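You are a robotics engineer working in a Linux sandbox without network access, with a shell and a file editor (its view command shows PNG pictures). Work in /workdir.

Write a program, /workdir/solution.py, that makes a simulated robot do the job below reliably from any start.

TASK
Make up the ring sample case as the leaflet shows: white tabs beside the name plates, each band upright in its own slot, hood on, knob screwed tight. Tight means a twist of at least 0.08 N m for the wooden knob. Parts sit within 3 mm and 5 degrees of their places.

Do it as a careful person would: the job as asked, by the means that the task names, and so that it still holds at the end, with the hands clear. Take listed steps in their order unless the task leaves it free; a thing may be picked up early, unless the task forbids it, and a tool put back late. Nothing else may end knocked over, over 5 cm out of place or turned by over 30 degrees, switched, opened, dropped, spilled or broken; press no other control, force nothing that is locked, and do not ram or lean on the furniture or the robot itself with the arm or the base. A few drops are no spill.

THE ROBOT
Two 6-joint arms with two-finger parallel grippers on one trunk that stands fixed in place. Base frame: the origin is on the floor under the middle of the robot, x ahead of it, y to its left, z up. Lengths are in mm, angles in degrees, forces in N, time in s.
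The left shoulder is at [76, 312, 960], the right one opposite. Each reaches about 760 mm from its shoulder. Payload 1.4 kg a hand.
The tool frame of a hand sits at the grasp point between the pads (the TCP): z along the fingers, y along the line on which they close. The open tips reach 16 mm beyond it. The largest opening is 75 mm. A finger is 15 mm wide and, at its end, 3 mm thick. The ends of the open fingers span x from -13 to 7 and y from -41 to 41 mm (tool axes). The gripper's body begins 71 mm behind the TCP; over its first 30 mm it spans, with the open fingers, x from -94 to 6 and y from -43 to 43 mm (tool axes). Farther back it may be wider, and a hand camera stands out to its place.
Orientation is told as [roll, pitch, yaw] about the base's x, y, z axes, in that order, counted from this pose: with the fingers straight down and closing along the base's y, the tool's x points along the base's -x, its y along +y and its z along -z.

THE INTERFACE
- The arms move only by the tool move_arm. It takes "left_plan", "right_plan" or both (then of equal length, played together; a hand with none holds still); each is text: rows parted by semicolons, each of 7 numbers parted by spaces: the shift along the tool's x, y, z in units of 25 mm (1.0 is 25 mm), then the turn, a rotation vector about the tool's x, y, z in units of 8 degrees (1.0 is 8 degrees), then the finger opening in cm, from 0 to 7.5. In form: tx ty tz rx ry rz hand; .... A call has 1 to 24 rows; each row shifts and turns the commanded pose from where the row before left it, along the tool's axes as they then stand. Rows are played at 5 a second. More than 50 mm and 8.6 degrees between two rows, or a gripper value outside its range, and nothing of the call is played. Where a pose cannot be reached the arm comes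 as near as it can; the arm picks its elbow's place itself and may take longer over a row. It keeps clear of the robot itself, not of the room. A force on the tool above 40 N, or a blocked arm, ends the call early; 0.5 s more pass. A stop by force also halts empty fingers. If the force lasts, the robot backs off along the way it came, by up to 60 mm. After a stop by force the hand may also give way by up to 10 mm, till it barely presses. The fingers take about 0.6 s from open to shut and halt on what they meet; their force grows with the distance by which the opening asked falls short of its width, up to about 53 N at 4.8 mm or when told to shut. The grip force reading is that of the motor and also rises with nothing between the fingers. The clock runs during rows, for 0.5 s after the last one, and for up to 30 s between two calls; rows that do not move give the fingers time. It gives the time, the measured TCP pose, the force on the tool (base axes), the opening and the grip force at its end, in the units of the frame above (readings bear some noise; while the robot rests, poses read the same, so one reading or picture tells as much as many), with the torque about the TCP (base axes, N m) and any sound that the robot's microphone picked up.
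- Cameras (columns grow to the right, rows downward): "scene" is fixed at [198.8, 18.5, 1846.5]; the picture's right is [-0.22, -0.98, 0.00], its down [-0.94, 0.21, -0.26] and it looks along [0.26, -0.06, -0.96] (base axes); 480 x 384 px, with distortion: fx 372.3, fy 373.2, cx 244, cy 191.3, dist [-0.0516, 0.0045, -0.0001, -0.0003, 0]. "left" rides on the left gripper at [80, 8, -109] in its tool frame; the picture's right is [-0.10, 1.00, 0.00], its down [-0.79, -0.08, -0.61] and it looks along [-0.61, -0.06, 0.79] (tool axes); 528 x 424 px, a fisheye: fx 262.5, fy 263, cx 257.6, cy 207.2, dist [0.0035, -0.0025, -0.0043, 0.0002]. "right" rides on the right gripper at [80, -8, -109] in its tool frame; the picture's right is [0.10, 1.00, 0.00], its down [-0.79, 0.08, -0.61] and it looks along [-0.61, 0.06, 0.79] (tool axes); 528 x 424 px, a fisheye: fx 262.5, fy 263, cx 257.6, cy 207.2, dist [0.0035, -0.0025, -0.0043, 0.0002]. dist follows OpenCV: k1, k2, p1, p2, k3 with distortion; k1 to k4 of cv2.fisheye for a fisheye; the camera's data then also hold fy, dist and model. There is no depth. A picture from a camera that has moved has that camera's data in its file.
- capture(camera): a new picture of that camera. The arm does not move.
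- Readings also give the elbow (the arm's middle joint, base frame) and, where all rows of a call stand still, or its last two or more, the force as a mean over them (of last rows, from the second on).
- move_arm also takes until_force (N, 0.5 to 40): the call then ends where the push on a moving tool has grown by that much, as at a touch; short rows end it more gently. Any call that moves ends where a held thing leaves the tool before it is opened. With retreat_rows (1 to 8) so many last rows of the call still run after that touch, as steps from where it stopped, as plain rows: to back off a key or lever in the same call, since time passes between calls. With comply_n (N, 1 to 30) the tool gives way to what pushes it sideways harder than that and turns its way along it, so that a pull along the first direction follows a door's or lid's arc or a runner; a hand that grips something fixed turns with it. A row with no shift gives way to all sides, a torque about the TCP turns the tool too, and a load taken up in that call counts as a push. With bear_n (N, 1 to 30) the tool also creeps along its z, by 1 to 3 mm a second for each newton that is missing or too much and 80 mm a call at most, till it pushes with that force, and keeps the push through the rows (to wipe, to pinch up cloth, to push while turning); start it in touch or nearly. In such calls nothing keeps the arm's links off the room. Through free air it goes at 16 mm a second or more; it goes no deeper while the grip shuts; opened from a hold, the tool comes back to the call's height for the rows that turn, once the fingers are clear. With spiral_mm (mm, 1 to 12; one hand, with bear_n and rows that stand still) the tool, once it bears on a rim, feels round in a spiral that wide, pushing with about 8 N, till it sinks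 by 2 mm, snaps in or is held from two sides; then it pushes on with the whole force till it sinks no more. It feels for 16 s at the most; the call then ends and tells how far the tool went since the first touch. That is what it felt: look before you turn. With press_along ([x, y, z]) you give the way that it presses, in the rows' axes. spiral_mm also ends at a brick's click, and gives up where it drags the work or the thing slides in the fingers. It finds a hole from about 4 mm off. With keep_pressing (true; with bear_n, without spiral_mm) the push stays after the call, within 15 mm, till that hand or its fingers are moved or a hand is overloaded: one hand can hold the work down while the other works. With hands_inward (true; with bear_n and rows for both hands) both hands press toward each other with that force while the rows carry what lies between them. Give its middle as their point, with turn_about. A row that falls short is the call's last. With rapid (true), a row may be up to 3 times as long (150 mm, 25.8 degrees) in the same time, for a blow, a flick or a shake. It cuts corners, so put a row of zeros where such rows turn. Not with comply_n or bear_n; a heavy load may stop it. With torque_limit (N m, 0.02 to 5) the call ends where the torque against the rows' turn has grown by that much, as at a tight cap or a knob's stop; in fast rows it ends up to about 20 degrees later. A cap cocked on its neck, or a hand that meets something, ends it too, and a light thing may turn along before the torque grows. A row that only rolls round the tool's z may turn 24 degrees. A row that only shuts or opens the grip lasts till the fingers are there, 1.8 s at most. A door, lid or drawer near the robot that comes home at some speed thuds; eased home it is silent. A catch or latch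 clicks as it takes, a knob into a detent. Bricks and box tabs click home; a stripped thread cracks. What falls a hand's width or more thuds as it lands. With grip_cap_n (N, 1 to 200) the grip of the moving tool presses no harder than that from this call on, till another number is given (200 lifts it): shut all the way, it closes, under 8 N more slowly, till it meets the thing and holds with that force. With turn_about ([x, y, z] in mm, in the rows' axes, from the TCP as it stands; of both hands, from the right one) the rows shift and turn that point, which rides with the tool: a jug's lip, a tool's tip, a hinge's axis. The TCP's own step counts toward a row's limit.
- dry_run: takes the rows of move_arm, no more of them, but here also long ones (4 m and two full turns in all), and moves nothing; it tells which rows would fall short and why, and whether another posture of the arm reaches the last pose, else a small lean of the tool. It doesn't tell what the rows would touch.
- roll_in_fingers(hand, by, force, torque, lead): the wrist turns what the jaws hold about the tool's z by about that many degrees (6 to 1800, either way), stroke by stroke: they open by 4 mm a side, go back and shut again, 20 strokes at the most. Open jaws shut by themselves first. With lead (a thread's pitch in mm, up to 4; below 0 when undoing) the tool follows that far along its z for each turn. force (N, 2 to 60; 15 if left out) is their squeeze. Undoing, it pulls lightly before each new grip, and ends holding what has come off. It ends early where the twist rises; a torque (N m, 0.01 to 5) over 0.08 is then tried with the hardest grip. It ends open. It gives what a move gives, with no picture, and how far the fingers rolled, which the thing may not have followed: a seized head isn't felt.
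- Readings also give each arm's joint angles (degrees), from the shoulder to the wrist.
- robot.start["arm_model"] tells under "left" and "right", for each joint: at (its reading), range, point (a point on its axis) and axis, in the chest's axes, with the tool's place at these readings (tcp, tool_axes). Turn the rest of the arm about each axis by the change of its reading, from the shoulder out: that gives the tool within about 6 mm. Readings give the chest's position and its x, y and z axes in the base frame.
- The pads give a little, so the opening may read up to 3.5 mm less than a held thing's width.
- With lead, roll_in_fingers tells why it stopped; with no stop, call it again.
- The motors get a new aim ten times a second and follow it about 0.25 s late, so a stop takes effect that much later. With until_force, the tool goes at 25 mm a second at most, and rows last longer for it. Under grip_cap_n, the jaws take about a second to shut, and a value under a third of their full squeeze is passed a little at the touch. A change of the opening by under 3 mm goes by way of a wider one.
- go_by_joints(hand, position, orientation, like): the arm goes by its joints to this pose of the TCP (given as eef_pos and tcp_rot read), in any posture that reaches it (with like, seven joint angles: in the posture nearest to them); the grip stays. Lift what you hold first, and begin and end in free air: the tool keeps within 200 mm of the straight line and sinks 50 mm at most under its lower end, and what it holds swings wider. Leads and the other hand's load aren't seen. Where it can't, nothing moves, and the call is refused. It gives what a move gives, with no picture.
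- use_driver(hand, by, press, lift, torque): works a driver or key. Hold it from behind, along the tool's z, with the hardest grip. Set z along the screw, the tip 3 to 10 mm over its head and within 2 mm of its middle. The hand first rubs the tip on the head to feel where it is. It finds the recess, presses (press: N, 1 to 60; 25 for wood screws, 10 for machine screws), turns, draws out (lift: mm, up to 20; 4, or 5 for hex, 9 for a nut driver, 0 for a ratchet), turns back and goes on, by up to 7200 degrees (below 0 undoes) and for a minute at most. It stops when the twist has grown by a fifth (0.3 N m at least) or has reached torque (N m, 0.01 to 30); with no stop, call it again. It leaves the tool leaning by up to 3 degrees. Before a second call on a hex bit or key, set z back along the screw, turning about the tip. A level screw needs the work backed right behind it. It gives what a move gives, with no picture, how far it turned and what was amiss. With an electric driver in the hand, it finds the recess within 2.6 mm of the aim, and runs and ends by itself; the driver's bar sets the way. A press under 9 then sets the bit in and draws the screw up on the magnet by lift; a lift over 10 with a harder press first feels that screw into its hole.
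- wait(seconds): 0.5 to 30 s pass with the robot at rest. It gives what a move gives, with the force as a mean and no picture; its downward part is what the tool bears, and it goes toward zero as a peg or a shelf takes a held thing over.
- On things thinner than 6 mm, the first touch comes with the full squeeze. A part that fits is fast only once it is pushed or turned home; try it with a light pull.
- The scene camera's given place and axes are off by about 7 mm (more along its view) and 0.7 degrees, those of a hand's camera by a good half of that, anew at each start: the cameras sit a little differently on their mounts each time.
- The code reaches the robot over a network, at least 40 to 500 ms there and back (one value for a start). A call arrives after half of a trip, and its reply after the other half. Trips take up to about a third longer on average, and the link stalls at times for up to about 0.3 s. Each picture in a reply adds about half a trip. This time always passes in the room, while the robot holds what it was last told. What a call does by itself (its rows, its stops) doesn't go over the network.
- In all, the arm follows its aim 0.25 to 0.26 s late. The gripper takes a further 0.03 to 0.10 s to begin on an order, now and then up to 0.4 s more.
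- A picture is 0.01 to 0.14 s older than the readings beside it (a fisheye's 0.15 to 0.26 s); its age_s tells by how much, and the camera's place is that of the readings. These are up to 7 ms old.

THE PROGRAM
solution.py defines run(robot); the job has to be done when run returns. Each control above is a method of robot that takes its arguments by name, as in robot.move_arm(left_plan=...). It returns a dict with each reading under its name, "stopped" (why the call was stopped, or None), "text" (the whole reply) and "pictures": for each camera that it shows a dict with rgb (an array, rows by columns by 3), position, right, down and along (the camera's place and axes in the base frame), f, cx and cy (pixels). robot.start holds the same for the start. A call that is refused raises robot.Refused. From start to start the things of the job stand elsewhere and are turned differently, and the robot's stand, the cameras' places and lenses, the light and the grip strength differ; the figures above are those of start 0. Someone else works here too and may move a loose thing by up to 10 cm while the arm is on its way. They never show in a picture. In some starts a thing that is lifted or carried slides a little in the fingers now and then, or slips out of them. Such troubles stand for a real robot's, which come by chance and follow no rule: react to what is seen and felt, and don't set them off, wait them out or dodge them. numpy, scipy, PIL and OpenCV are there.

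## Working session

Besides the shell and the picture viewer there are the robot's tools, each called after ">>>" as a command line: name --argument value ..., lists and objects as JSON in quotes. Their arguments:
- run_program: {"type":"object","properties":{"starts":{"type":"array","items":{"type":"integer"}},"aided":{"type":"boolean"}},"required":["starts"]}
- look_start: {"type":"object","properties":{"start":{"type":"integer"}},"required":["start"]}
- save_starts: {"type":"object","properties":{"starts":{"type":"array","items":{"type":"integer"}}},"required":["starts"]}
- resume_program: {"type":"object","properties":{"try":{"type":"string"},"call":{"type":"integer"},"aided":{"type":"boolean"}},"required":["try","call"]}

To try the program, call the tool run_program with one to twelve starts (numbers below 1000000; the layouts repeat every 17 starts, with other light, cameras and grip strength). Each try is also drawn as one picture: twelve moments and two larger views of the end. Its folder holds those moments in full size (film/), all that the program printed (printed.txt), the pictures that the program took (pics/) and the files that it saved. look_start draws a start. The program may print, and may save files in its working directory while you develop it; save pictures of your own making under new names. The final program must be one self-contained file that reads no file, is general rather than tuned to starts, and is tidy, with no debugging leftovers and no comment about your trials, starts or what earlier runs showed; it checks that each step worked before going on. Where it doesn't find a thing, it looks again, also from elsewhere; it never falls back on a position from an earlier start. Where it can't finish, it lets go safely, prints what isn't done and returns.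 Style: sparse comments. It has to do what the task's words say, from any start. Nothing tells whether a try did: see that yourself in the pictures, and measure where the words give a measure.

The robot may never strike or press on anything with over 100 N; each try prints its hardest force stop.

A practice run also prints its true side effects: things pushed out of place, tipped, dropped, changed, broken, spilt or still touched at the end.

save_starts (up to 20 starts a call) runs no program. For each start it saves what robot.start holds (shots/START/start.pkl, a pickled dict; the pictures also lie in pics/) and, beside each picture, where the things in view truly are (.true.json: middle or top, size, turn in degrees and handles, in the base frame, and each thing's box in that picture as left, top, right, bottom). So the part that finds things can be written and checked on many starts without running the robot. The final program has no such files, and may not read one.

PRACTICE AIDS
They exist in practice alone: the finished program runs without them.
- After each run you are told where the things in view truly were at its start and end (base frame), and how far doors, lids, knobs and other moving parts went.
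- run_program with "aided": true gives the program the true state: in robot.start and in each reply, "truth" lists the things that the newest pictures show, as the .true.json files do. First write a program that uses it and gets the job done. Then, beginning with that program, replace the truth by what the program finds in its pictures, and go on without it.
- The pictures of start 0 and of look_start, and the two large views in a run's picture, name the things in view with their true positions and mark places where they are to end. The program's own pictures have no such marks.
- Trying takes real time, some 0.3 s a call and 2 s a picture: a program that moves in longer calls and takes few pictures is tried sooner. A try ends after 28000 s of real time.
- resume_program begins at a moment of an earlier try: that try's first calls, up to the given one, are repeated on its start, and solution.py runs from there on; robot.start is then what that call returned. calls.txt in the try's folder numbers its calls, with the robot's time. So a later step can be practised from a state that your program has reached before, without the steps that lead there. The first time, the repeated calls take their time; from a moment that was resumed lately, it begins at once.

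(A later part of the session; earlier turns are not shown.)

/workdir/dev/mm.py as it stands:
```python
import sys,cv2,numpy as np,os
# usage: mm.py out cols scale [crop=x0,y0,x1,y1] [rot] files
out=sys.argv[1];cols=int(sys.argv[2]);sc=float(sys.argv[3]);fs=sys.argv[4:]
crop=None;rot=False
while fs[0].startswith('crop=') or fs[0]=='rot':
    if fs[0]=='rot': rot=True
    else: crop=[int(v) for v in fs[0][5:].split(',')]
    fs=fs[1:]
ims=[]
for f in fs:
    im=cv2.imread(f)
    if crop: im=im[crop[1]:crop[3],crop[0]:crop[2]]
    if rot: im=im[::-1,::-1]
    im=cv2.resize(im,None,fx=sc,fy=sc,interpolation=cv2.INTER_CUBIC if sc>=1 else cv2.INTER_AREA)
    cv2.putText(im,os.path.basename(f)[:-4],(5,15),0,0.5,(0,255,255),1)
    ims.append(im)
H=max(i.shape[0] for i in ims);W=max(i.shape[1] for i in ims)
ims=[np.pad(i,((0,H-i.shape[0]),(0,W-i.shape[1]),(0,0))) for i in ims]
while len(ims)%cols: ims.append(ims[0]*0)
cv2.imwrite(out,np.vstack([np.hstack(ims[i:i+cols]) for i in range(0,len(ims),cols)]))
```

>>> run_program --starts '[207,208,209,210,211,212,213,214,215,216,217,218]'

```text
start 207: the program ran to its end; ended at 2885 s after 1618 calls; force stops 0; side effects: none; picture: runs/046_start207/film.png
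truly, at the start (base frame, mm): wooden case base middle [498.0, -17.0, 750.0], turned 1.0 degrees; blue velvet bar middle [489.0, 358.0, 750.0], turned 4.0 degrees; rose gold name plate middle [548.0, -378.0, 760.0], turned -95.0 degrees; medium rose gold band middle [602.0, 256.0, 756.0], turned -94.0 degrees; wide rose gold band middle [551.0, 144.0, 756.0], turned -94.0 degrees; red velvet bar middle [366.0, 266.0, 750.0], turned 24.0 degrees; yellow gold name plate middle [557.0, -282.0, 760.0], turned -95.0 degrees; medium yellow gold band middle [556.0, 202.0, 756.0], turned -94.0 degrees; wide yellow gold band middle [518.0, 263.0, 756.0], turned -94.0 degrees; green velvet bar middle [325.0, 147.0, 750.0], turned 37.0 degrees; white gold name plate middle [553.0, -330.0, 760.0], turned -95.0 degrees; medium white gold band middle [509.0, 147.0, 756.0], turned -94.0 degrees; wide white gold band middle [598.0, 199.0, 756.0], turned -94.0 degrees; clear hood middle [387.0, -234.0, 768.0], turned 160.0 degrees; wooden knob middle [568.0, -140.0, 752.0], turned 89.0 degrees; slotted strip middle [553.0, -330.0, 747.0], turned -95.0 degrees
truly, at the end (base frame, mm): wooden case base middle [498.0, -18.0, 750.0], turned 3.0 degrees; blue velvet bar middle [519.0, -64.0, 762.0], turned 3.0 degrees; rose gold name plate middle [434.0, -67.0, 766.0], turned -178.0 degrees; narrow rose gold band middle [480.0, -67.0, 774.0], turned -88.0 degrees; medium rose gold band middle [519.0, -64.0, 774.0], turned 92.0 degrees; wide rose gold band middle [559.0, -63.0, 774.0], turned -88.0 degrees; red velvet bar middle [517.0, -17.0, 762.0], turned 3.0 degrees; yellow gold name plate middle [432.0, -21.0, 766.0], turned 3.0 degrees; narrow yellow gold band middle [476.0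, -20.0, 774.0], turned 92.0 degrees; medium yellow gold band middle [517.0, -18.0, 774.0], turned 93.0 degrees; wide yellow gold band middle [556.0, -16.0, 774.0], turned -87.0 degrees; green velvet bar middle [515.0, 30.0, 762.0], turned 2.0 degrees; white gold name plate middle [431.0, 26.0, 766.0], turned 2.0 degrees; narrow white gold band middle [475.0, 30.0, 774.0], turned -88.0 degrees; medium white gold band middle [514.0, 31.0, 774.0], turned -88.0 degrees; wide white gold band middle [554.0, 31.0, 774.0], turned 92.0 degrees
Trying again: the hand did not come to rest at the wide rose gold band
Trying again: the fingers felt 34.9 mm instead of the wide rose gold band
Trying again: the fingers felt 33.6 mm instead of the wide rose gold band
Trying again: the hand did not come to rest at the wide rose gold band
Trying again: the hand did not come to rest at the wide rose gold band
Trying again: the fingers felt 32.2 mm instead of the wide rose gold band
Trying again: the hand did not come to rest at the medium rose gold band
Trying again: the fingers felt 0.6 mm instead of the medium rose gold band
Trying again: the fingers felt 5.5 mm instead of the wide white gold band
Trying again: the green bar does not look seated

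start 208: the program ran to its end; ended at 2355 s after 1055 calls; force stops 0; side effects: none; picture: runs/046_start208/film.png
truly, at the start (base frame, mm): wooden case base middle [474.0, 16.0, 750.0], turned 180.0 degrees; blue velvet bar middle [435.0, 196.0, 750.0], turned 100.0 degrees; rose gold name plate middle [565.0, -328.0, 760.0], turned -118.0 degrees; medium rose gold band middle [646.0, 285.0, 756.0], turned -106.0 degrees; wide rose gold band middle [574.0, 184.0, 756.0], turned -106.0 degrees; red velvet bar middle [356.0, 223.0, 750.0], turned 90.0 degrees; yellow gold name plate middle [611.0, -244.0, 760.0], turned -118.0 degrees; medium yellow gold band middle [590.0, 240.0, 756.0], turned -106.0 degrees; wide yellow gold band middle [565.0, 308.0, 756.0], turned -106.0 degrees; green velvet bar middle [397.0, 423.0, 750.0], turned 24.0 degrees; white gold name plate middle [588.0, -286.0, 760.0], turned -118.0 degrees; medium white gold band middle [534.0, 196.0, 756.0], turned -106.0 degrees; wide white gold band middle [630.0, 229.0, 756.0], turned -106.0 degrees; clear hood middle [435.0, -312.0, 768.0], turned 83.0 degrees; wooden knob middle [434.0, -163.0, 752.0], turned 112.0 degrees; slotted strip middle [588.0, -286.0, 747.0], turned -118.0 degrees
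truly, at the end (base frame, mm): wooden case base middle [474.0, 16.0, 750.0], turned 179.0 degrees; blue velvet bar middle [455.0, 64.0, 762.0], turned 179.0 degrees; rose gold name plate middle [540.0, 63.0, 766.0], turned 180.0 degrees; medium rose gold band middle [455.0, 64.0, 774.0], turned -91.0 degrees; wide rose gold band middle [415.0, 65.0, 773.0], turned -90.0 degrees; red velvet bar middle [455.0, 16.0, 762.0], turned 179.0 degrees; yellow gold name plate middle [540.0, 16.0, 766.0], turned 179.0 degrees; narrow yellow gold band middle [495.0, 16.0, 773.0], turned -91.0 degrees; medium yellow gold band middle [454.0, 15.0, 773.0], turned -91.0 degrees; wide yellow gold band middle [415.0, 15.0, 773.0], turned -91.0 degrees; green velvet bar middle [454.0, -31.0, 762.0], turned 179.0 degrees; white gold name plate middle [539.0, -32.0, 766.0], turned 179.0 degrees; narrow white gold band middle [494.0, -32.0, 774.0], turned -91.0 degrees; medium white gold band middle [454.0, -30.0, 773.0], turned -91.0 degrees; wide white gold band middle [414.0, -31.0, 774.0], turned 89.0 degrees; clear hood middle [475.0, 16.0, 780.0], turned -1.0 degrees

start 209: the program ran to its end; ended at 1507 s after 790 calls; force stops 0; side effects: none; picture: runs/046_start209/film.png
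truly, at the start (base frame, mm): wooden case base middle [351.0, 24.0, 750.0], turned 156.0 degrees; blue velvet bar middle [296.0, 236.0, 750.0], turned -84.0 degrees; rose gold name plate middle [562.0, -208.0, 760.0], turned -86.0 degrees; narrow rose gold band middle [455.0, 241.0, 756.0], turned -87.0 degrees; medium rose gold band middle [536.0, 303.0, 756.0], turned -87.0 degrees; wide rose gold band middle [500.0, 185.0, 756.0], turned -87.0 degrees; red velvet bar middle [544.0, 377.0, 750.0], turned 165.0 degrees; yellow gold name plate middle [555.0, -112.0, 760.0], turned -86.0 degrees; medium yellow gold band middle [497.0, 243.0, 756.0], turned -87.0 degrees; wide yellow gold band middle [452.0, 299.0, 756.0], turned -87.0 degrees; green velvet bar middle [390.0, 296.0, 750.0], turned -79.0 degrees; white gold name plate middle [559.0, -160.0, 760.0], turned -86.0 degrees; narrow white gold band middle [494.0, 301.0, 756.0], turned -87.0 degrees; medium white gold band middle [458.0, 183.0, 756.0], turned -87.0 degrees; wide white gold band middle [539.0, 245.0, 756.0], turned -87.0 degrees; clear hood middle [305.0, -229.0, 768.0], turned 69.0 degrees
truly, at the end (base frame, mm): wooden case base middle [352.0, 24.0, 750.0], turned 155.0 degrees; blue velvet bar middle [353.0, 75.0, 762.0], turned 156.0 degrees; rose gold name plate middle [431.0, 39.0, 766.0], turned -25.0 degrees; narrow rose gold band middle [390.0, 60.0, 774.0], turned -115.0 degrees; medium rose gold band middle [353.0, 75.0, 773.0], turned -115.0 degrees; wide rose gold band middle [316.0, 92.0, 773.0], turned -114.0 degrees; red velvet bar middle [334.0, 32.0, 762.0], turned 155.0 degrees; yellow gold name plate middle [411.0, -3.0, 766.0], turned -24.0 degrees; narrow yellow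 gold band middle [370.0, 16.0, 773.0], turned 65.0 degrees; medium yellow gold band middle [333.0, 32.0, 773.0], turned -115.0 degrees; wide yellow gold band middle [297.0, 48.0, 774.0], turned -115.0 degrees; green velvet bar middle [315.0, -10.0, 762.0], turned 155.0 degrees; white gold name plate middle [392.0, -44.0, 766.0], turned -25.0 degrees; narrow white gold band middle [351.0, -27.0, 774.0], turned -115.0 degrees; medium white gold band middle [315.0, -10.0, 774.0], turned -115.0 degrees; wide white gold band middle [279.0, 7.0, 774.0], turned -115.0 degrees
Trying again: the hood slipped out of the fingers

start 210: the program ran to its end; ended at 1619 s after 841 calls; force stops 0; side effects: none; picture: runs/046_start210/film.png
truly, at the start (base frame, mm): wooden case base middle [360.0, 136.0, 750.0], turned 178.0 degrees; blue velvet bar middle [295.0, 299.0, 750.0], turned -48.0 degrees; rose gold name plate middle [498.0, -161.0, 760.0], turned -77.0 degrees; narrow rose gold band middle [420.0, 382.0, 756.0], turned -88.0 degrees; medium rose gold band middle [501.0, 443.0, 756.0], turned -88.0 degrees; wide rose gold band middle [464.0, 326.0, 756.0], turned -88.0 degrees; red velvet bar middle [251.0, 445.0, 750.0], turned -123.0 degrees; yellow gold name plate middle [477.0, -68.0, 760.0], turned -77.0 degrees; medium yellow gold band middle [462.0, 384.0, 756.0], turned -88.0 degrees; wide yellow gold band middle [417.0, 440.0, 756.0], turned -88.0 degrees; green velvet bar middle [411.0, 538.0, 750.0], turned 162.0 degrees; white gold name plate middle [488.0, -114.0, 760.0], turned -77.0 degrees; narrow white gold band middle [459.0, 442.0, 756.0], turned -88.0 degrees; medium white gold band middle [422.0, 324.0, 756.0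], turned -88.0 degrees; wide white gold band middle [504.0, 385.0, 756.0], turned -88.0 degrees; clear hood middle [303.0, -139.0, 768.0], turned -81.0 degrees
truly, at the end (base frame, mm): wooden case base middle [361.0, 136.0, 750.0], turned 178.0 degrees; blue velvet bar middle [344.0, 184.0, 762.0], turned 178.0 degrees; rose gold name plate middle [427.0, 180.0, 766.0], turned -1.0 degrees; narrow rose gold band middle [384.0, 183.0, 773.0], turned -92.0 degrees; medium rose gold band middle [345.0, 183.0, 773.0], turned 88.0 degrees; wide rose gold band middle [305.0, 184.0, 773.0], turned -92.0 degrees; red velvet bar middle [341.0, 137.0, 762.0], turned 178.0 degrees; yellow gold name plate middle [426.0, 133.0, 766.0], turned -1.0 degrees; narrow yellow gold band middle [381.0, 135.0, 773.0], turned -92.0 degrees; medium yellow gold band middle [341.0, 136.0, 773.0], turned -92.0 degrees; wide yellow gold band middle [301.0, 137.0, 774.0], turned 88.0 degrees; green velvet bar middle [341.0, 89.0, 762.0], turned 178.0 degrees; white gold name plate middle [424.0, 86.0, 766.0], turned 178.0 degrees; narrow white gold band middle [381.0, 88.0, 774.0], turned 88.0 degrees; medium white gold band middle [341.0, 89.0, 773.0], turned -91.0 degrees; wide white gold band middle [302.0, 89.0, 773.0], turned 88.0 degrees
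truly, parts that move: mailer left inner wall turns from 90 (shut) to 0 (open) degrees: 0 at the start, 0 to 0 on the way, 0 at the end; mailer left front ear turns from 90 (shut) to 0 (open) degrees: -0 at the start, -0 to -0 on the way, -0 at the end
Trying again: the fingers felt 5.6 mm instead of the wide white gold band

start 211: the program ran to its end; ended at 1473 s after 835 calls; force stops 0; side effects: none; picture: runs/046_start211/film.png
truly, at the start (base frame, mm): wooden case base middle [306.0, 49.0, 750.0], turned -102.0 degrees; blue velvet bar middle [275.0, 284.0, 750.0], turned -106.0 degrees; rose gold name plate middle [501.0, -269.0, 760.0], turned -74.0 degrees; narrow rose gold band middle [381.0, 268.0, 756.0], turned -80.0 degrees; medium rose gold band middle [454.0, 340.0, 756.0], turned -80.0 degrees; wide rose gold band middle [432.0, 219.0, 756.0], turned -80.0 degrees; red velvet bar middle [198.0, 277.0, 750.0], turned 83.0 degrees; yellow gold name plate middle [473.0, -177.0, 760.0], turned -74.0 degrees; medium yellow gold band middle [422.0, 276.0, 756.0], turned -80.0 degrees; wide yellow gold band middle [371.0, 326.0, 756.0], turned -80.0 degrees; green velvet bar middle [248.0, 389.0, 750.0], turned 3.0 degrees; white gold name plate middle [487.0, -223.0, 760.0], turned -74.0 degrees; narrow white gold band middle [412.0, 333.0, 756.0], turned -80.0 degrees; medium white gold band middle [391.0, 211.0, 756.0], turned -80.0 degrees; wide white gold band middle [464.0, 283.0, 756.0], turned -80.0 degrees; clear hood middle [278.0, -222.0, 768.0], turned -75.0 degrees
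truly, at the end (base frame, mm): wooden case base middle [306.0, 49.0, 750.0], turned -102.0 degrees; blue velvet bar middle [256.0, 39.0, 762.0], turned -102.0 degrees; rose gold name plate middle [273.0, 122.0, 766.0], turned -102.0 degrees; narrow rose gold band middle [265.0, 78.0, 773.0], turned -12.0 degrees; medium rose gold band middle [256.0, 39.0, 774.0], turned -12.0 degrees; wide rose gold band middle [247.0, 0.0, 774.0], turned -12.0 degrees; red velvet bar middle [303.0, 29.0, 762.0], turned -102.0 degrees; yellow gold name plate middle [320.0, 112.0, 766.0], turned 78.0 degrees; medium yellow gold band middle [304.0, 29.0, 773.0], turned -12.0 degrees; wide yellow gold band middle [295.0, -11.0, 774.0], turned -12.0 degrees; green velvet bar middle [348.0, 20.0, 762.0], turned -102.0 degrees; white gold name plate middle [365.0, 102.0, 766.0], turned -102.0 degrees; narrow white gold band middle [357.0, 59.0, 773.0], turned -13.0 degrees; medium white gold band middle [349.0, 20.0, 773.0], turned -12.0 degrees; wide white gold band middle [339.0, -19.0, 774.0], turned -13.0 degrees; clear hood middle [306.0, 49.0, 780.0], turned -103.0 degrees
truly, parts that move: mailer left inner wall turns from 90 (shut) to 0 (open) degrees: 0 at the start, 0 to 0 on the way, 0 at the end; mailer left wall top turns from 90 (shut) to 0 (open) degrees: 0 at the start, 0 to 0 on the way, 0 at the end; mailer left lid wing turns from 90 (shut) to 0 (open) degrees: 0 at the start, 0 to 0 on the way, 0 at the end; mailer left back ear turns from 90 (shut) to 0 (open) degrees: 0 at the start, 0 to 0 on the way, 0 at the end
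Trying again: the red bar was not where it had been
Trying again: the hood slipped out of the fingers

start 212: the program ran to its end; ended at 1605 s after 721 calls; force stops 0; side effects: none; picture: runs/046_start212/film.png
truly, at the start (base frame, mm): wooden case base middle [395.0, 105.0, 750.0], turned 74.0 degrees; blue velvet bar middle [383.0, 442.0, 750.0], turned -88.0 degrees; rose gold name plate middle [525.0, -198.0, 760.0], turned -94.0 degrees; medium rose gold band middle [571.0, 421.0, 756.0], turned -86.0 degrees; wide rose gold band middle [537.0, 302.0, 756.0], turned -86.0 degrees; red velvet bar middle [297.0, 443.0, 750.0], turned 72.0 degrees; yellow gold name plate middle [532.0, -102.0, 760.0], turned -94.0 degrees; medium yellow gold band middle [533.0, 360.0, 756.0], turned -86.0 degrees; wide yellow gold band middle [487.0, 415.0, 756.0], turned -86.0 degrees; green velvet bar middle [381.0, 302.0, 750.0], turned -96.0 degrees; white gold name plate middle [528.0, -150.0, 760.0], turned -94.0 degrees; medium white gold band middle [495.0, 299.0, 756.0], turned -86.0 degrees; wide white gold band middle [575.0, 363.0, 756.0], turned -86.0 degrees; clear hood middle [367.0, -161.0, 768.0], turned 83.0 degrees; wooden knob middle [548.0, 22.0, 752.0], turned 18.0 degrees; slotted strip middle [528.0, -150.0, 747.0], turned -94.0 degrees
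truly, at the end (base frame, mm): wooden case base middle [395.0, 105.0, 750.0], turned 74.0 degrees; blue velvet bar middle [445.0, 110.0, 762.0], turned 74.0 degrees; rose gold name plate middle [423.0, 30.0, 766.0], turned -106.0 degrees; narrow rose gold band middle [434.0, 71.0, 774.0], turned -16.0 degrees; medium rose gold band middle [445.0, 110.0, 773.0], turned -16.0 degrees; wide rose gold band middle [456.0, 149.0, 774.0], turned -16.0 degrees; red velvet bar middle [400.0, 124.0, 762.0], turned 74.0 degrees; yellow gold name plate middle [378.0, 42.0, 766.0], turned -106.0 degrees; narrow yellow gold band middle [390.0, 86.0, 773.0], turned 164.0 degrees; wide yellow gold band middle [412.0, 162.0, 773.0], turned -16.0 degrees; green velvet bar middle [355.0, 137.0, 762.0], turned 74.0 degrees; white gold name plate middle [332.0, 55.0, 766.0], turned -106.0 degrees; narrow white gold band middle [345.0, 98.0, 774.0], turned -15.0 degrees; medium white gold band middle [355.0, 137.0, 774.0], turned -16.0 degrees; wide white gold band middle [365.0, 175.0, 774.0], turned -16.0 degrees; clear hood middle [395.0, 105.0, 780.0], turned -106.0 degrees

start 213: the program ran to its end; ended at 1526 s after 812 calls; force stops 0; side effects: none; picture: runs/046_start213/film.png
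truly, at the start (base frame, mm): wooden case base middle [393.0, -49.0, 750.0], turned -167.0 degrees; blue velvet bar middle [412.0, 232.0, 750.0], turned 46.0 degrees; rose gold name plate middle [553.0, -383.0, 760.0], turned -79.0 degrees; wide rose gold band middle [560.0, 114.0, 756.0], turned -82.0 degrees; red velvet bar middle [366.0, 99.0, 750.0], turned -4.0 degrees; yellow gold name plate middle [535.0, -288.0, 760.0], turned -79.0 degrees; wide yellow gold band middle [501.0, 223.0, 756.0], turned -82.0 degrees; green velvet bar middle [443.0, 425.0, 750.0], turned -56.0 degrees; white gold name plate middle [544.0, -336.0, 760.0], turned -79.0 degrees; medium white gold band middle [518.0, 108.0, 756.0], turned -82.0 degrees; wide white gold band middle [593.0, 178.0, 756.0], turned -82.0 degrees; clear hood middle [397.0, -296.0, 768.0], turned -85.0 degrees; wooden knob middle [601.0, 31.0, 752.0], turned 137.0 degrees; slotted strip middle [544.0, -336.0, 747.0], turned -79.0 degrees; black drying rack middle [551.0, 171.0, 747.0], turned -82.0 degrees
truly, at the end (base frame, mm): wooden case base middle [393.0, -49.0, 750.0], turned -168.0 degrees; blue velvet bar middle [365.0, -6.0, 762.0], turned -168.0 degrees; rose gold name plate middle [446.0, 11.0, 766.0], turned 12.0 degrees; narrow rose gold band middle [404.0, 3.0, 773.0], turned -78.0 degrees; medium rose gold band middle [365.0, -7.0, 773.0], turned 102.0 degrees; wide rose gold band middle [326.0, -16.0, 774.0], turned -78.0 degrees; red velvet bar middle [374.0, -52.0, 762.0], turned -168.0 degrees; yellow gold name plate middle [457.0, -34.0, 766.0], turned 12.0 degrees; narrow yellow gold band middle [413.0, -43.0, 774.0], turned -78.0 degrees; medium yellow gold band middle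 [374.0, -53.0, 774.0], turned -78.0 degrees; wide yellow gold band middle [335.0, -62.0, 773.0], turned -78.0 degrees; green velvet bar middle [384.0, -98.0, 762.0], turned -168.0 degrees; white gold name plate middle [467.0, -81.0, 766.0], turned 12.0 degrees; narrow white gold band middle [423.0, -89.0, 774.0], turned 102.0 degrees; medium white gold band middle [383.0, -98.0, 773.0], turned -77.0 degrees; wide white gold band middle [344.0, -106.0, 774.0], turned 102.0 degrees
Trying again: the rack was hard to see

start 214: the program ran to its end; ended at 1684 s after 951 calls; force stops 0; side effects: none; picture: runs/046_start214/film.png
truly, at the start (base frame, mm): wooden case base middle [408.0, -3.0, 750.0], turned 162.0 degrees; blue velvet bar middle [361.0, 175.0, 750.0], turned 172.0 degrees; rose gold name plate middle [608.0, -277.0, 760.0], turned -92.0 degrees; medium rose gold band middle [589.0, 315.0, 756.0], turned -86.0 degrees; wide rose gold band middle [555.0, 197.0, 756.0], turned -86.0 degrees; red velvet bar middle [326.0, 300.0, 750.0], turned 57.0 degrees; yellow gold name plate middle [612.0, -181.0, 760.0], turned -92.0 degrees; medium yellow gold band middle [551.0, 255.0, 756.0], turned -86.0 degrees; wide yellow gold band middle [505.0, 310.0, 756.0], turned -86.0 degrees; green velvet bar middle [567.0, -65.0, 750.0], turned 94.0 degrees; white gold name plate middle [610.0, -229.0, 760.0], turned -92.0 degrees; narrow white gold band middle [547.0, 313.0, 756.0], turned -86.0 degrees; medium white gold band middle [513.0, 194.0, 756.0], turned -86.0 degrees; wide white gold band middle [593.0, 258.0, 756.0], turned -86.0 degrees; clear hood middle [380.0, -282.0, 768.0], turned -107.0 degrees; wooden knob middle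 [523.0, -214.0, 752.0], turned -154.0 degrees
truly, at the end (base frame, mm): wooden case base middle [413.0, 2.0, 750.0], turned 162.0 degrees; blue velvet bar middle [409.0, 53.0, 762.0], turned 162.0 degrees; rose gold name plate middle [489.0, 26.0, 766.0], turned 162.0 degrees; narrow rose gold band middle [446.0, 40.0, 774.0], turned -108.0 degrees; medium rose gold band middle [409.0, 54.0, 773.0], turned -108.0 degrees; wide rose gold band middle [371.0, 67.0, 773.0], turned -108.0 degrees; red velvet bar middle [394.0, 9.0, 762.0], turned 161.0 degrees; yellow gold name plate middle [474.0, -19.0, 766.0], turned 162.0 degrees; narrow yellow gold band middle [431.0, -4.0, 773.0], turned 72.0 degrees; medium yellow gold band middle [394.0, 8.0, 773.0], turned -109.0 degrees; wide yellow gold band middle [356.0, 21.0, 774.0], turned -109.0 degrees; green velvet bar middle [379.0, -36.0, 762.0], turned 162.0 degrees; white gold name plate middle [459.0, -63.0, 766.0], turned -18.0 degrees; narrow white gold band middle [417.0, -49.0, 774.0], turned -109.0 degrees; medium white gold band middle [379.0, -35.0, 774.0], turned -108.0 degrees; wide white gold band middle [342.0, -22.0, 774.0], turned -108.0 degrees
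Trying again: the hand did not come to rest at the medium rose gold band
Trying again: the hand did not come to rest at the wide white gold band

start 215: the program ran to its end; ended at 1603 s after 752 calls; force stops 0; side effects: none; picture: runs/046_start215/film.png
truly, at the start (base frame, mm): wooden case base middle [417.0, 71.0, 750.0], turned -99.0 degrees; blue velvet bar middle [373.0, 305.0, 750.0], turned -90.0 degrees; rose gold name plate middle [542.0, -231.0, 760.0], turned -104.0 degrees; medium rose gold band middle [586.0, 347.0, 756.0], turned -88.0 degrees; wide rose gold band middle [548.0, 230.0, 756.0], turned -88.0 degrees; red velvet bar middle [313.0, 266.0, 750.0], turned -88.0 degrees; yellow gold name plate middle [565.0, -138.0, 760.0], turned -104.0 degrees; medium yellow gold band middle [546.0, 287.0, 756.0], turned -88.0 degrees; wide yellow gold band middle [502.0, 344.0, 756.0], turned -88.0 degrees; green velvet bar middle [430.0, 288.0, 750.0], turned 95.0 degrees; white gold name plate middle [554.0, -184.0, 760.0], turned -104.0 degrees; narrow white gold band middle [544.0, 345.0, 756.0], turned -88.0 degrees; medium white gold band middle [506.0, 228.0, 756.0], turned -88.0 degrees; wide white gold band middle [588.0, 289.0, 756.0], turned -88.0 degrees; clear hood middle [393.0, -207.0, 768.0], turned -108.0 degrees; wooden knob middle [556.0, 76.0, 752.0], turned 126.0 degrees
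truly, at the end (base frame, mm): wooden case base middle [417.0, 70.0, 750.0], turned -99.0 degrees; blue velvet bar middle [368.0, 59.0, 762.0], turned -100.0 degrees; rose gold name plate middle [382.0, 143.0, 766.0], turned -100.0 degrees; narrow rose gold band middle [376.0, 98.0, 773.0], turned -10.0 degrees; medium rose gold band middle [369.0, 58.0, 774.0], turned -10.0 degrees; wide rose gold band middle [362.0, 19.0, 774.0], turned 170.0 degrees; red velvet bar middle [415.0, 51.0, 762.0], turned -99.0 degrees; yellow gold name plate middle [428.0, 135.0, 766.0], turned -100.0 degrees; medium yellow gold band middle [415.0, 52.0, 774.0], turned 170.0 degrees; wide yellow gold band middle [409.0, 11.0, 773.0], turned -9.0 degrees; green velvet bar middle [461.0, 44.0, 762.0], turned -100.0 degrees; white gold name plate middle [474.0, 127.0, 766.0], turned -99.0 degrees; medium white gold band middle [461.0, 44.0, 774.0], turned -10.0 degrees; wide white gold band middle [454.0, 5.0, 774.0], turned -10.0 degrees; clear hood middle [417.0, 70.0, 780.0], turned 80.0 degrees; wooden knob middle [417.0, 70.0, 812.0], turned 126.0 degrees
Trying again: the rack was hard to see

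start 216: the program ran to its end; ended at 1359 s after 787 calls; force stops 0; side effects: none; picture: runs/046_start216/film.png
truly, at the start (base frame, mm): wooden case base middle [440.0, -23.0, 750.0], turned 164.0 degrees; blue velvet bar middle [331.0, 240.0, 750.0], turned -90.0 degrees; rose gold name plate middle [479.0, -332.0, 760.0], turned -124.0 degrees; narrow rose gold band middle [400.0, 241.0, 756.0], turned -96.0 degrees; medium rose gold band middle [490.0, 290.0, 756.0], turned -96.0 degrees; wide rose gold band middle [436.0, 179.0, 756.0], turned -96.0 degrees; red velvet bar middle [259.0, 176.0, 750.0], turned 95.0 degrees; yellow gold name plate middle [533.0, -253.0, 760.0], turned -124.0 degrees; medium yellow gold band middle [442.0, 236.0, 756.0], turned -96.0 degrees; wide yellow gold band middle [406.0, 298.0, 756.0], turned -96.0 degrees; green velvet bar middle [250.0, 31.0, 750.0], turned -85.0 degrees; white gold name plate middle [506.0, -292.0, 760.0], turned -124.0 degrees; narrow white gold band middle [448.0, 294.0, 756.0], turned -96.0 degrees; medium white gold band middle [395.0, 183.0, 756.0], turned -96.0 degrees; wide white gold band middle [484.0, 232.0, 756.0], turned -96.0 degrees; clear hood middle [303.0, -300.0, 768.0], turned -95.0 degrees
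truly, at the end (base frame, mm): wooden case base middle [440.0, -22.0, 750.0], turned 164.0 degrees; blue velvet bar middle [434.0, 29.0, 762.0], turned 164.0 degrees; rose gold name plate middle [515.0, 5.0, 766.0], turned 164.0 degrees; narrow rose gold band middle [472.0, 17.0, 773.0], turned -106.0 degrees; medium rose gold band middle [434.0, 29.0, 774.0], turned -107.0 degrees; wide rose gold band middle [395.0, 40.0, 774.0], turned -106.0 degrees; red velvet bar middle [421.0, -16.0, 762.0], turned 163.0 degrees; yellow gold name plate middle [502.0, -41.0, 766.0], turned 164.0 degrees; narrow yellow gold band middle [459.0, -27.0, 773.0], turned -107.0 degrees; medium yellow gold band middle [420.0, -17.0, 773.0], turned -107.0 degrees; wide yellow gold band middle [382.0, -5.0, 774.0], turned -107.0 degrees; green velvet bar middle [408.0, -62.0, 762.0], turned 164.0 degrees; white gold name plate middle [489.0, -86.0, 766.0], turned 164.0 degrees; narrow white gold band middle [445.0, -74.0, 774.0], turned -106.0 degrees; medium white gold band middle [407.0, -63.0, 773.0], turned -106.0 degrees; wide white gold band middle [369.0, -49.0, 774.0], turned -107.0 degrees
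Trying again: the green bar was not where it had been

start 217: the program ran to its end; ended at 1434 s after 795 calls; force stops 0; side effects: none; picture: runs/046_start217/film.png
truly, at the start (base frame, mm): wooden case base middle [438.0, -14.0, 750.0], turned -89.0 degrees; blue velvet bar middle [376.0, 375.0, 750.0], turned 10.0 degrees; rose gold name plate middle [459.0, -357.0, 760.0], turned -105.0 degrees; medium rose gold band middle [522.0, 254.0, 756.0], turned -87.0 degrees; wide rose gold band middle [485.0, 136.0, 756.0], turned -87.0 degrees; red velvet bar middle [275.0, 245.0, 750.0], turned 156.0 degrees; yellow gold name plate middle [484.0, -264.0, 760.0], turned -105.0 degrees; medium yellow gold band middle [482.0, 194.0, 756.0], turned -87.0 degrees; wide yellow gold band middle [438.0, 250.0, 756.0], turned -87.0 degrees; green velvet bar middle [378.0, 209.0, 750.0], turned -95.0 degrees; white gold name plate middle [472.0, -310.0, 760.0], turned -105.0 degrees; medium white gold band middle [443.0, 134.0, 756.0], turned -87.0 degrees; wide white gold band middle [524.0, 196.0, 756.0], turned -87.0 degrees; clear hood middle [338.0, -255.0, 768.0], turned -89.0 degrees; wooden knob middle [461.0, -161.0, 752.0], turned 13.0 degrees; slotted strip middle [472.0, -310.0, 747.0], turned -105.0 degrees
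truly, at the end (base frame, mm): wooden case base middle [439.0, -13.0, 750.0], turned -89.0 degrees; blue velvet bar middle [393.0, -33.0, 762.0], turned -89.0 degrees; rose gold name plate middle [390.0, 50.0, 766.0], turned -89.0 degrees; narrow rose gold band middle [391.0, 8.0, 774.0], turned 1.0 degrees; medium rose gold band middle [392.0, -32.0, 774.0], turned 1.0 degrees; wide rose gold band middle [394.0, -72.0, 774.0], turned 1.0 degrees; red velvet bar middle [439.0, -32.0, 762.0], turned -89.0 degrees; yellow gold name plate middle [437.0, 51.0, 766.0], turned -89.0 degrees; narrow yellow gold band middle [438.0, 9.0, 773.0], turned 1.0 degrees; medium yellow gold band middle [439.0, -32.0, 774.0], turned 1.0 degrees; wide yellow gold band middle [439.0, -72.0, 774.0], turned 1.0 degrees; green velvet bar middle [487.0, -32.0, 762.0], turned -89.0 degrees; white gold name plate middle [484.0, 52.0, 766.0], turned -89.0 degrees; narrow white gold band middle [485.0, 8.0, 774.0], turned 1.0 degrees; medium white gold band middle [486.0, -32.0, 773.0], turned 1.0 degrees; wide white gold band middle [487.0, -72.0, 773.0], turned 1.0 degrees

start 218: the program ran to its end; ended at 1536 s after 753 calls; force stops 0; side effects: none; picture: runs/046_start218/film.png
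truly, at the start (base frame, mm): wooden case base middle [401.0, -3.0, 750.0], turned -180.0 degrees; blue velvet bar middle [258.0, 62.0, 750.0], turned 88.0 degrees; rose gold name plate middle [480.0, -310.0, 760.0], turned -86.0 degrees; narrow rose gold band middle [415.0, 236.0, 756.0], turned -92.0 degrees; medium rose gold band middle [501.0, 290.0, 756.0], turned -92.0 degrees; wide rose gold band middle [455.0, 176.0, 756.0], turned -92.0 degrees; red velvet bar middle [249.0, 348.0, 750.0], turned -176.0 degrees; yellow gold name plate middle [472.0, -215.0, 760.0], turned -86.0 degrees; narrow yellow gold band middle [497.0, 174.0, 756.0], turned -92.0 degrees; medium yellow gold band middle [457.0, 234.0, 756.0], turned -92.0 degrees; wide yellow gold band middle [417.0, 294.0, 756.0], turned -92.0 degrees; green velvet bar middle [317.0, 241.0, 750.0], turned -90.0 degrees; white gold name plate middle [476.0, -262.0, 760.0], turned -86.0 degrees; narrow white gold band middle [459.0, 292.0, 756.0], turned -92.0 degrees; medium white gold band middle [413.0, 178.0, 756.0], turned -92.0 degrees; wide white gold band middle [499.0, 232.0, 756.0], turned -92.0 degrees
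truly, at the end (base frame, mm): wooden case base middle [402.0, -3.0, 750.0], turned -180.0 degrees; blue velvet bar middle [382.0, 45.0, 762.0], turned -180.0 degrees; rose gold name plate middle [467.0, 44.0, 766.0], turned 0.0 degrees; narrow rose gold band middle [421.0, 46.0, 773.0], turned -90.0 degrees; medium rose gold band middle [382.0, 46.0, 773.0], turned -90.0 degrees; wide rose gold band middle [341.0, 46.0, 774.0], turned -90.0 degrees; red velvet bar middle [382.0, -2.0, 762.0], turned -180.0 degrees; yellow gold name plate middle [466.0, -3.0, 766.0], turned 180.0 degrees; narrow yellow gold band middle [422.0, -2.0, 773.0], turned -90.0 degrees; medium yellow gold band middle [381.0, -3.0, 774.0], turned -90.0 degrees; wide yellow gold band middle [342.0, -2.0, 774.0], turned -89.0 degrees; green velvet bar middle [382.0, -50.0, 762.0], turned -180.0 degrees; white gold name plate middle [466.0, -50.0, 766.0], turned 0.0 degrees; narrow white gold band middle [422.0, -50.0, 774.0], turned -90.0 degrees; medium white gold band middle [382.0, -50.0, 774.0], turned -90.0 degrees; wide white gold band middle [342.0, -49.0, 774.0], turned -90.0 degrees
```

```bash
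cd /workdir/dev; L=""; F=""; for s in 207 208 209 210 211 212 213 214 215 216 217 218; do f=$(ls ../runs/046_start$s/pics/*.png | awk -F/ '{split($NF,a,"_"); print a[1]+0, $0}' | sort -n | tail -1 | cut -d' ' -f2); cp $f /tmp/e$s.png; L="$L /tmp/e$s.png"; g=$(ls ../runs/046_start$s/film/11_*); cp $g /tmp/f$s.png; F="$F /tmp/f$s.png"; done; python mm.py /tmp/ends.png 4 0.8 $L; python mm.py /tmp/ends3.png 4 0.8 $F; grep -l Stopped ../runs/04[56]_*/printed.txt; ls ../runs/046_start207/pics/*.png | awk -F/ '{split($NF,a,"_"); print a[1]+0, $NF}' | sort -n | cut -d' ' -f2 | sed 's/.png//;s/_left/L/;s/_right/R/' | tr '\n' ' '
```

```text
000L 000R 000_scene 003R 007R 010R 014R 018R 022R 025R 030L 034L 037L 041L 045L 048L 052L 056L 059L 068L 080L 093L 098L 102L 105L 114L 118L 128L 133L 137L 141L 144L 155L 160L 172L 177L 182R 185R 190R 197R 207R 218R 228R 237R 244R 248R 251R 256R 259R 271R 273R 284R 292R 304R 308R 312R 316R 319R 323R 326R 329R 338R 342R 344R 351R 359R 363R 366R 372L 375L 379L 383L 387L 394L 405L 416L 420L 424L 428L 431L 436R 439R 450R 454R 463R 466R 470R 473R 477R 480R 496R 499R 504R 507R 510R 513R 522R 525R 537L 540L 550L 555R 559R 562R 567L 570L 577L 579L 589L 593L 596L 601R 605R 613R 619R 630R 634R 639L 647L 662L 666L 681L 684L 688L 691L 694L 705L 715L 719L 725L 729L 732L 736L 739L 743L 746L 754L 764L 773L 778L 788L 793L 797L 800L 803L 809L 819L 828L 838L 849L 853L 856L 860L 863L 866L 869L 878L 885L 895L 899L 903L 906L 910L 914L 917L 924L 931L 936L 939L 944L 948L 951L 955L 958L 962L 965L 973L 976L 990L 1000L 1009L 1020L 1024L 1034L 1045L 1049L 1052L 1055L 1068L 1075L 1082L 1086L 1089L 1093L 1096L 1099L 1103L 1109L 1115L 1126L 1130L 1132L 1140L 1144L 1147L 1148L 1151L 1155L 1158L 1163R 1167R 1173R 1177R 1188R 1192R 1196L 1199L 1208L 1211L 1222L 1226L 1230L 1242L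 1246L 1249L 1253L 1256L 1259L 1262L 1270L 1277L 1286L 1297L 1301L 1304L 1309L 1312L 1315L 1318L 1322R 1325R 1333R 1340R 1351R 1355R 1359R 1362R 1367R 1374R 1379R 1390R 1401R 1407R 1411R 1428R 1446R 1463R 1481R 1498R 1516R 1533R 1550R 1567R 1585R 1602R 1619R 1636R 1654R 1673R 1690R 
```

View /tmp/ends.png

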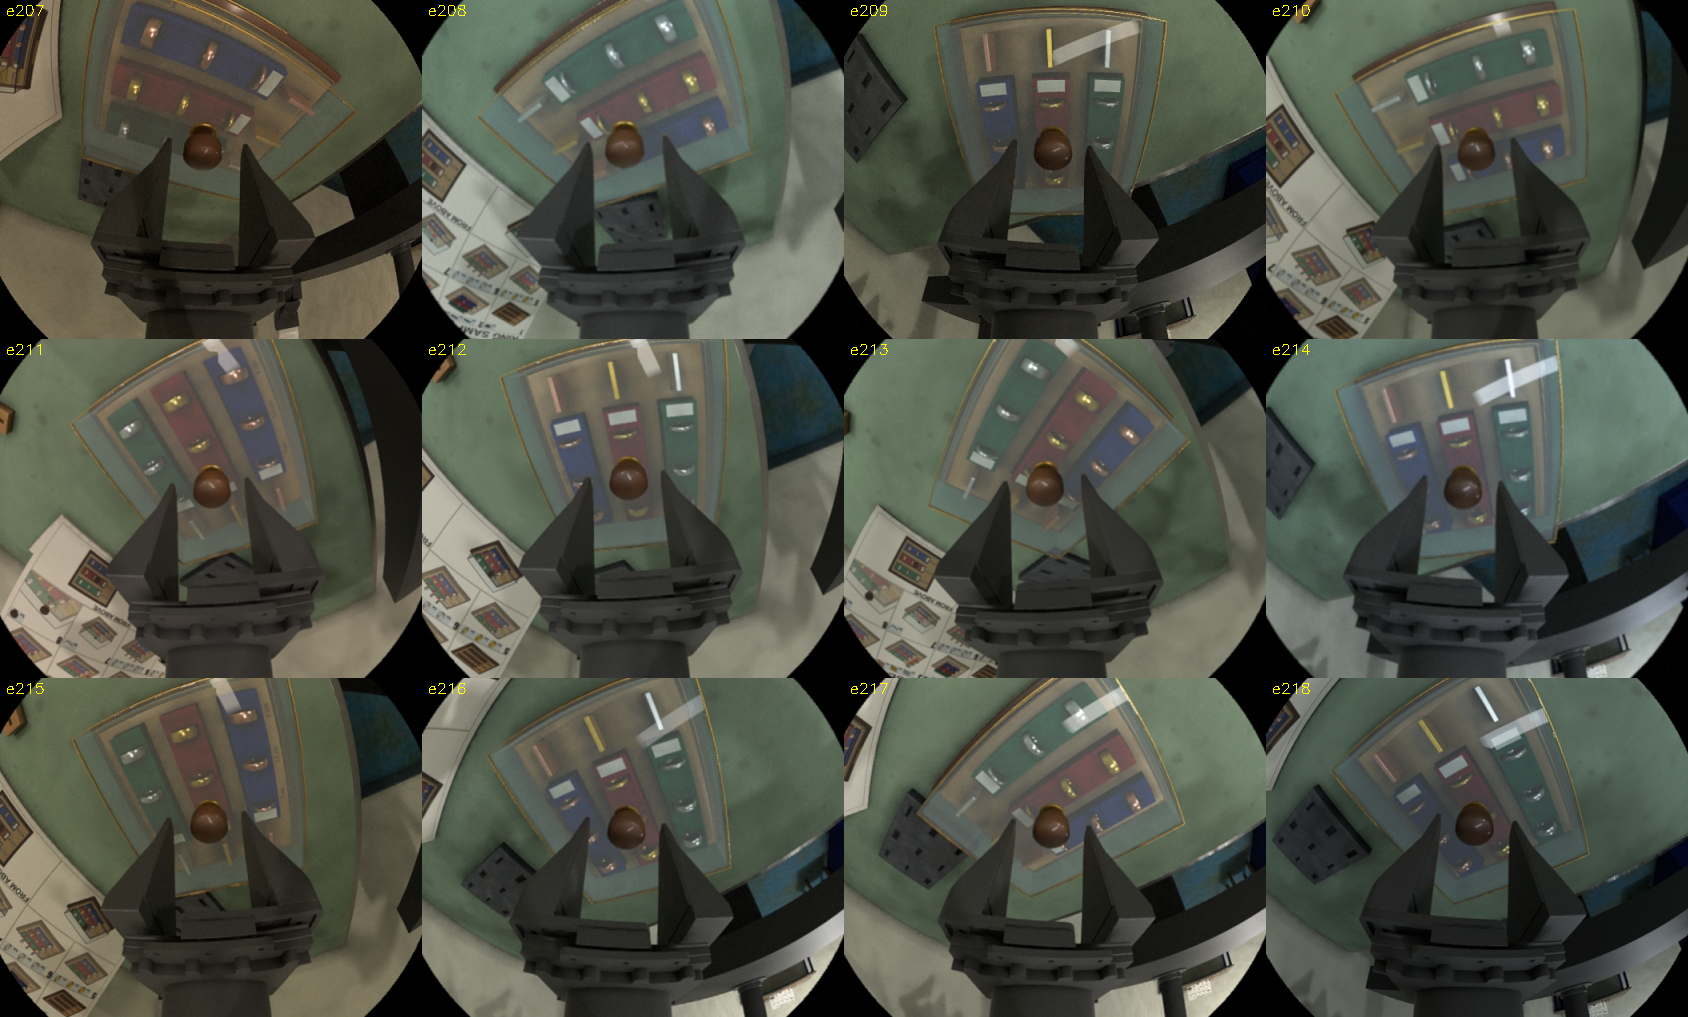

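```bash
cd /workdir/dev; P=../runs/046_start207/pics; python mm.py /tmp/a.png 6 0.55 $(for n in 383_left 387_left 394_left 405_left 416_left 420_left 424_left 428_left 431_left 436_right 439_right 450_right 454_right 463_right 466_right 470_right 473_right 480_right 496_right 499_right 504_right 513_right 522_right 525_right 537_left 550_left 559_right 567_left 577_left 589_left 596_left 605_right 613_right 619_right 630_right 634_right; do echo $P/$n.png; done)
```

```text
(no output)
```

View /tmp/a.png

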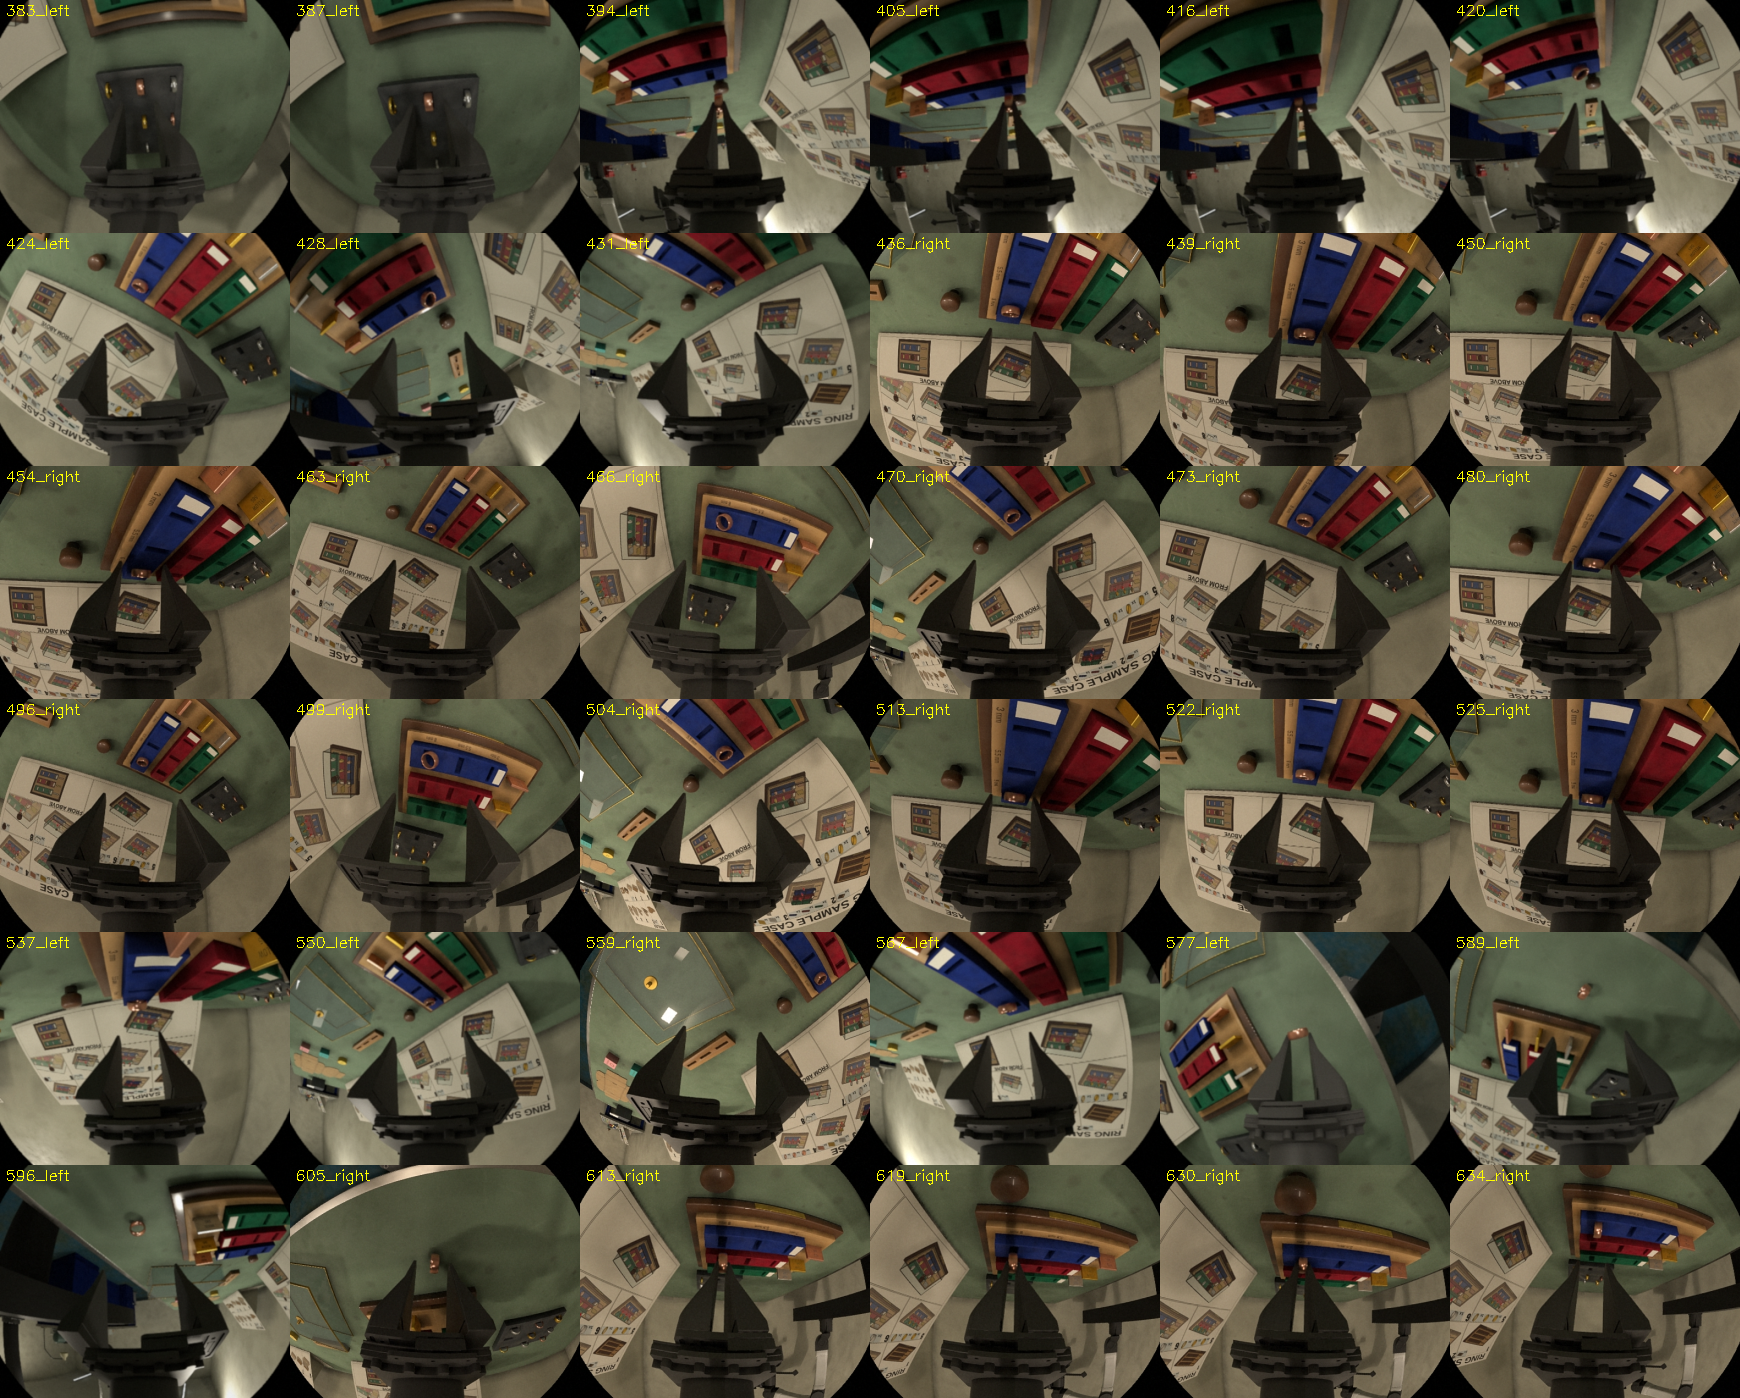

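```bash
cd /workdir/dev; P=../runs/046_start207/pics; python mm.py /tmp/a.png 6 0.5 $(for n in 647_left 662_left 666_left 681_left 688_left 694_left 705_left 719_left 729_left 743_left 773_left 778_left 1089_left 1115_left 1130_left 1147_left 1158_left 1192_right; do echo $P/$n.png; done); for s in 214 209 211; do echo; echo == $s; ls ../runs/046_start$s/pics/*.png | awk -F/ '{split($NF,a,"_"); print a[1]+0, $NF}' | sort -n | cut -d' ' -f2 | sed 's/.png//;s/_left/L/;s/_right/R/' | tr '\n' ' ' | tail -c 420; done; python mm.py /tmp/b.png 4 0.8 ../runs/046_start214/film/*.png
```

```text
== 214
00L 504L 507L 510L 513L 522L 525L 536L 540L 543L 547L 554L 556L 560L 564L 568L 573L 581L 585L 596L 601L 605L 613L 626L 630L 635L 643L 648L 652L 655L 659L 667L 671L 675L 679L 682L 686L 689L 693L 696L 703L 707L 718L 722L 725L 730L 733L 736L 739L 742L 743L 746L 750L 753L 758R 761R 773R 778R 788R 793R 797R 801R 805R 809R 813R 816R 824R 828R 840R 847R 851R 865R 876R 888R 900R 910R 925R 938R 950R 961R 974R 986R 999R 1013R 
== 209
343L 349L 357L 361L 364L 367L 375L 378L 382L 386L 389L 394L 400L 404L 414L 425L 429L 433L 438L 441L 444L 447L 457L 461L 469L 473L 477L 480L 487L 492L 495L 499L 503L 507L 510L 513L 516L 524L 528L 539L 543L 546L 551L 554L 557L 560L 568L 572L 580L 584L 587L 590L 593L 597R 601R 610R 613R 617R 620R 624R 627R 633R 641R 647R 651R 654R 658R 667R 671R 682R 690R 694R 707R 723R 738R 751R 765R 776R 787R 800R 811R 823R 835R 851R 
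== 211
431L 438L 442L 453L 457L 461L 464L 467L 470L 474L 477L 484L 487L 491L 495L 499L 503L 510L 514L 517L 522L 526L 529L 532L 537L 540L 547L 552L 556L 559L 563L 566L 570L 577L 581L 586L 590L 593L 596L 604L 608L 611L 615L 619L 622L 625L 633L 636L 640L 644L 647L 650L 657R 660R 666R 671R 674R 678R 681R 685R 688R 695R 703R 714R 718R 724L 727L 733L 738L 742L 748L 752L 764L 776L 789L 801L 813L 824L 836L 847L 859L 870L 883L 897L 
```

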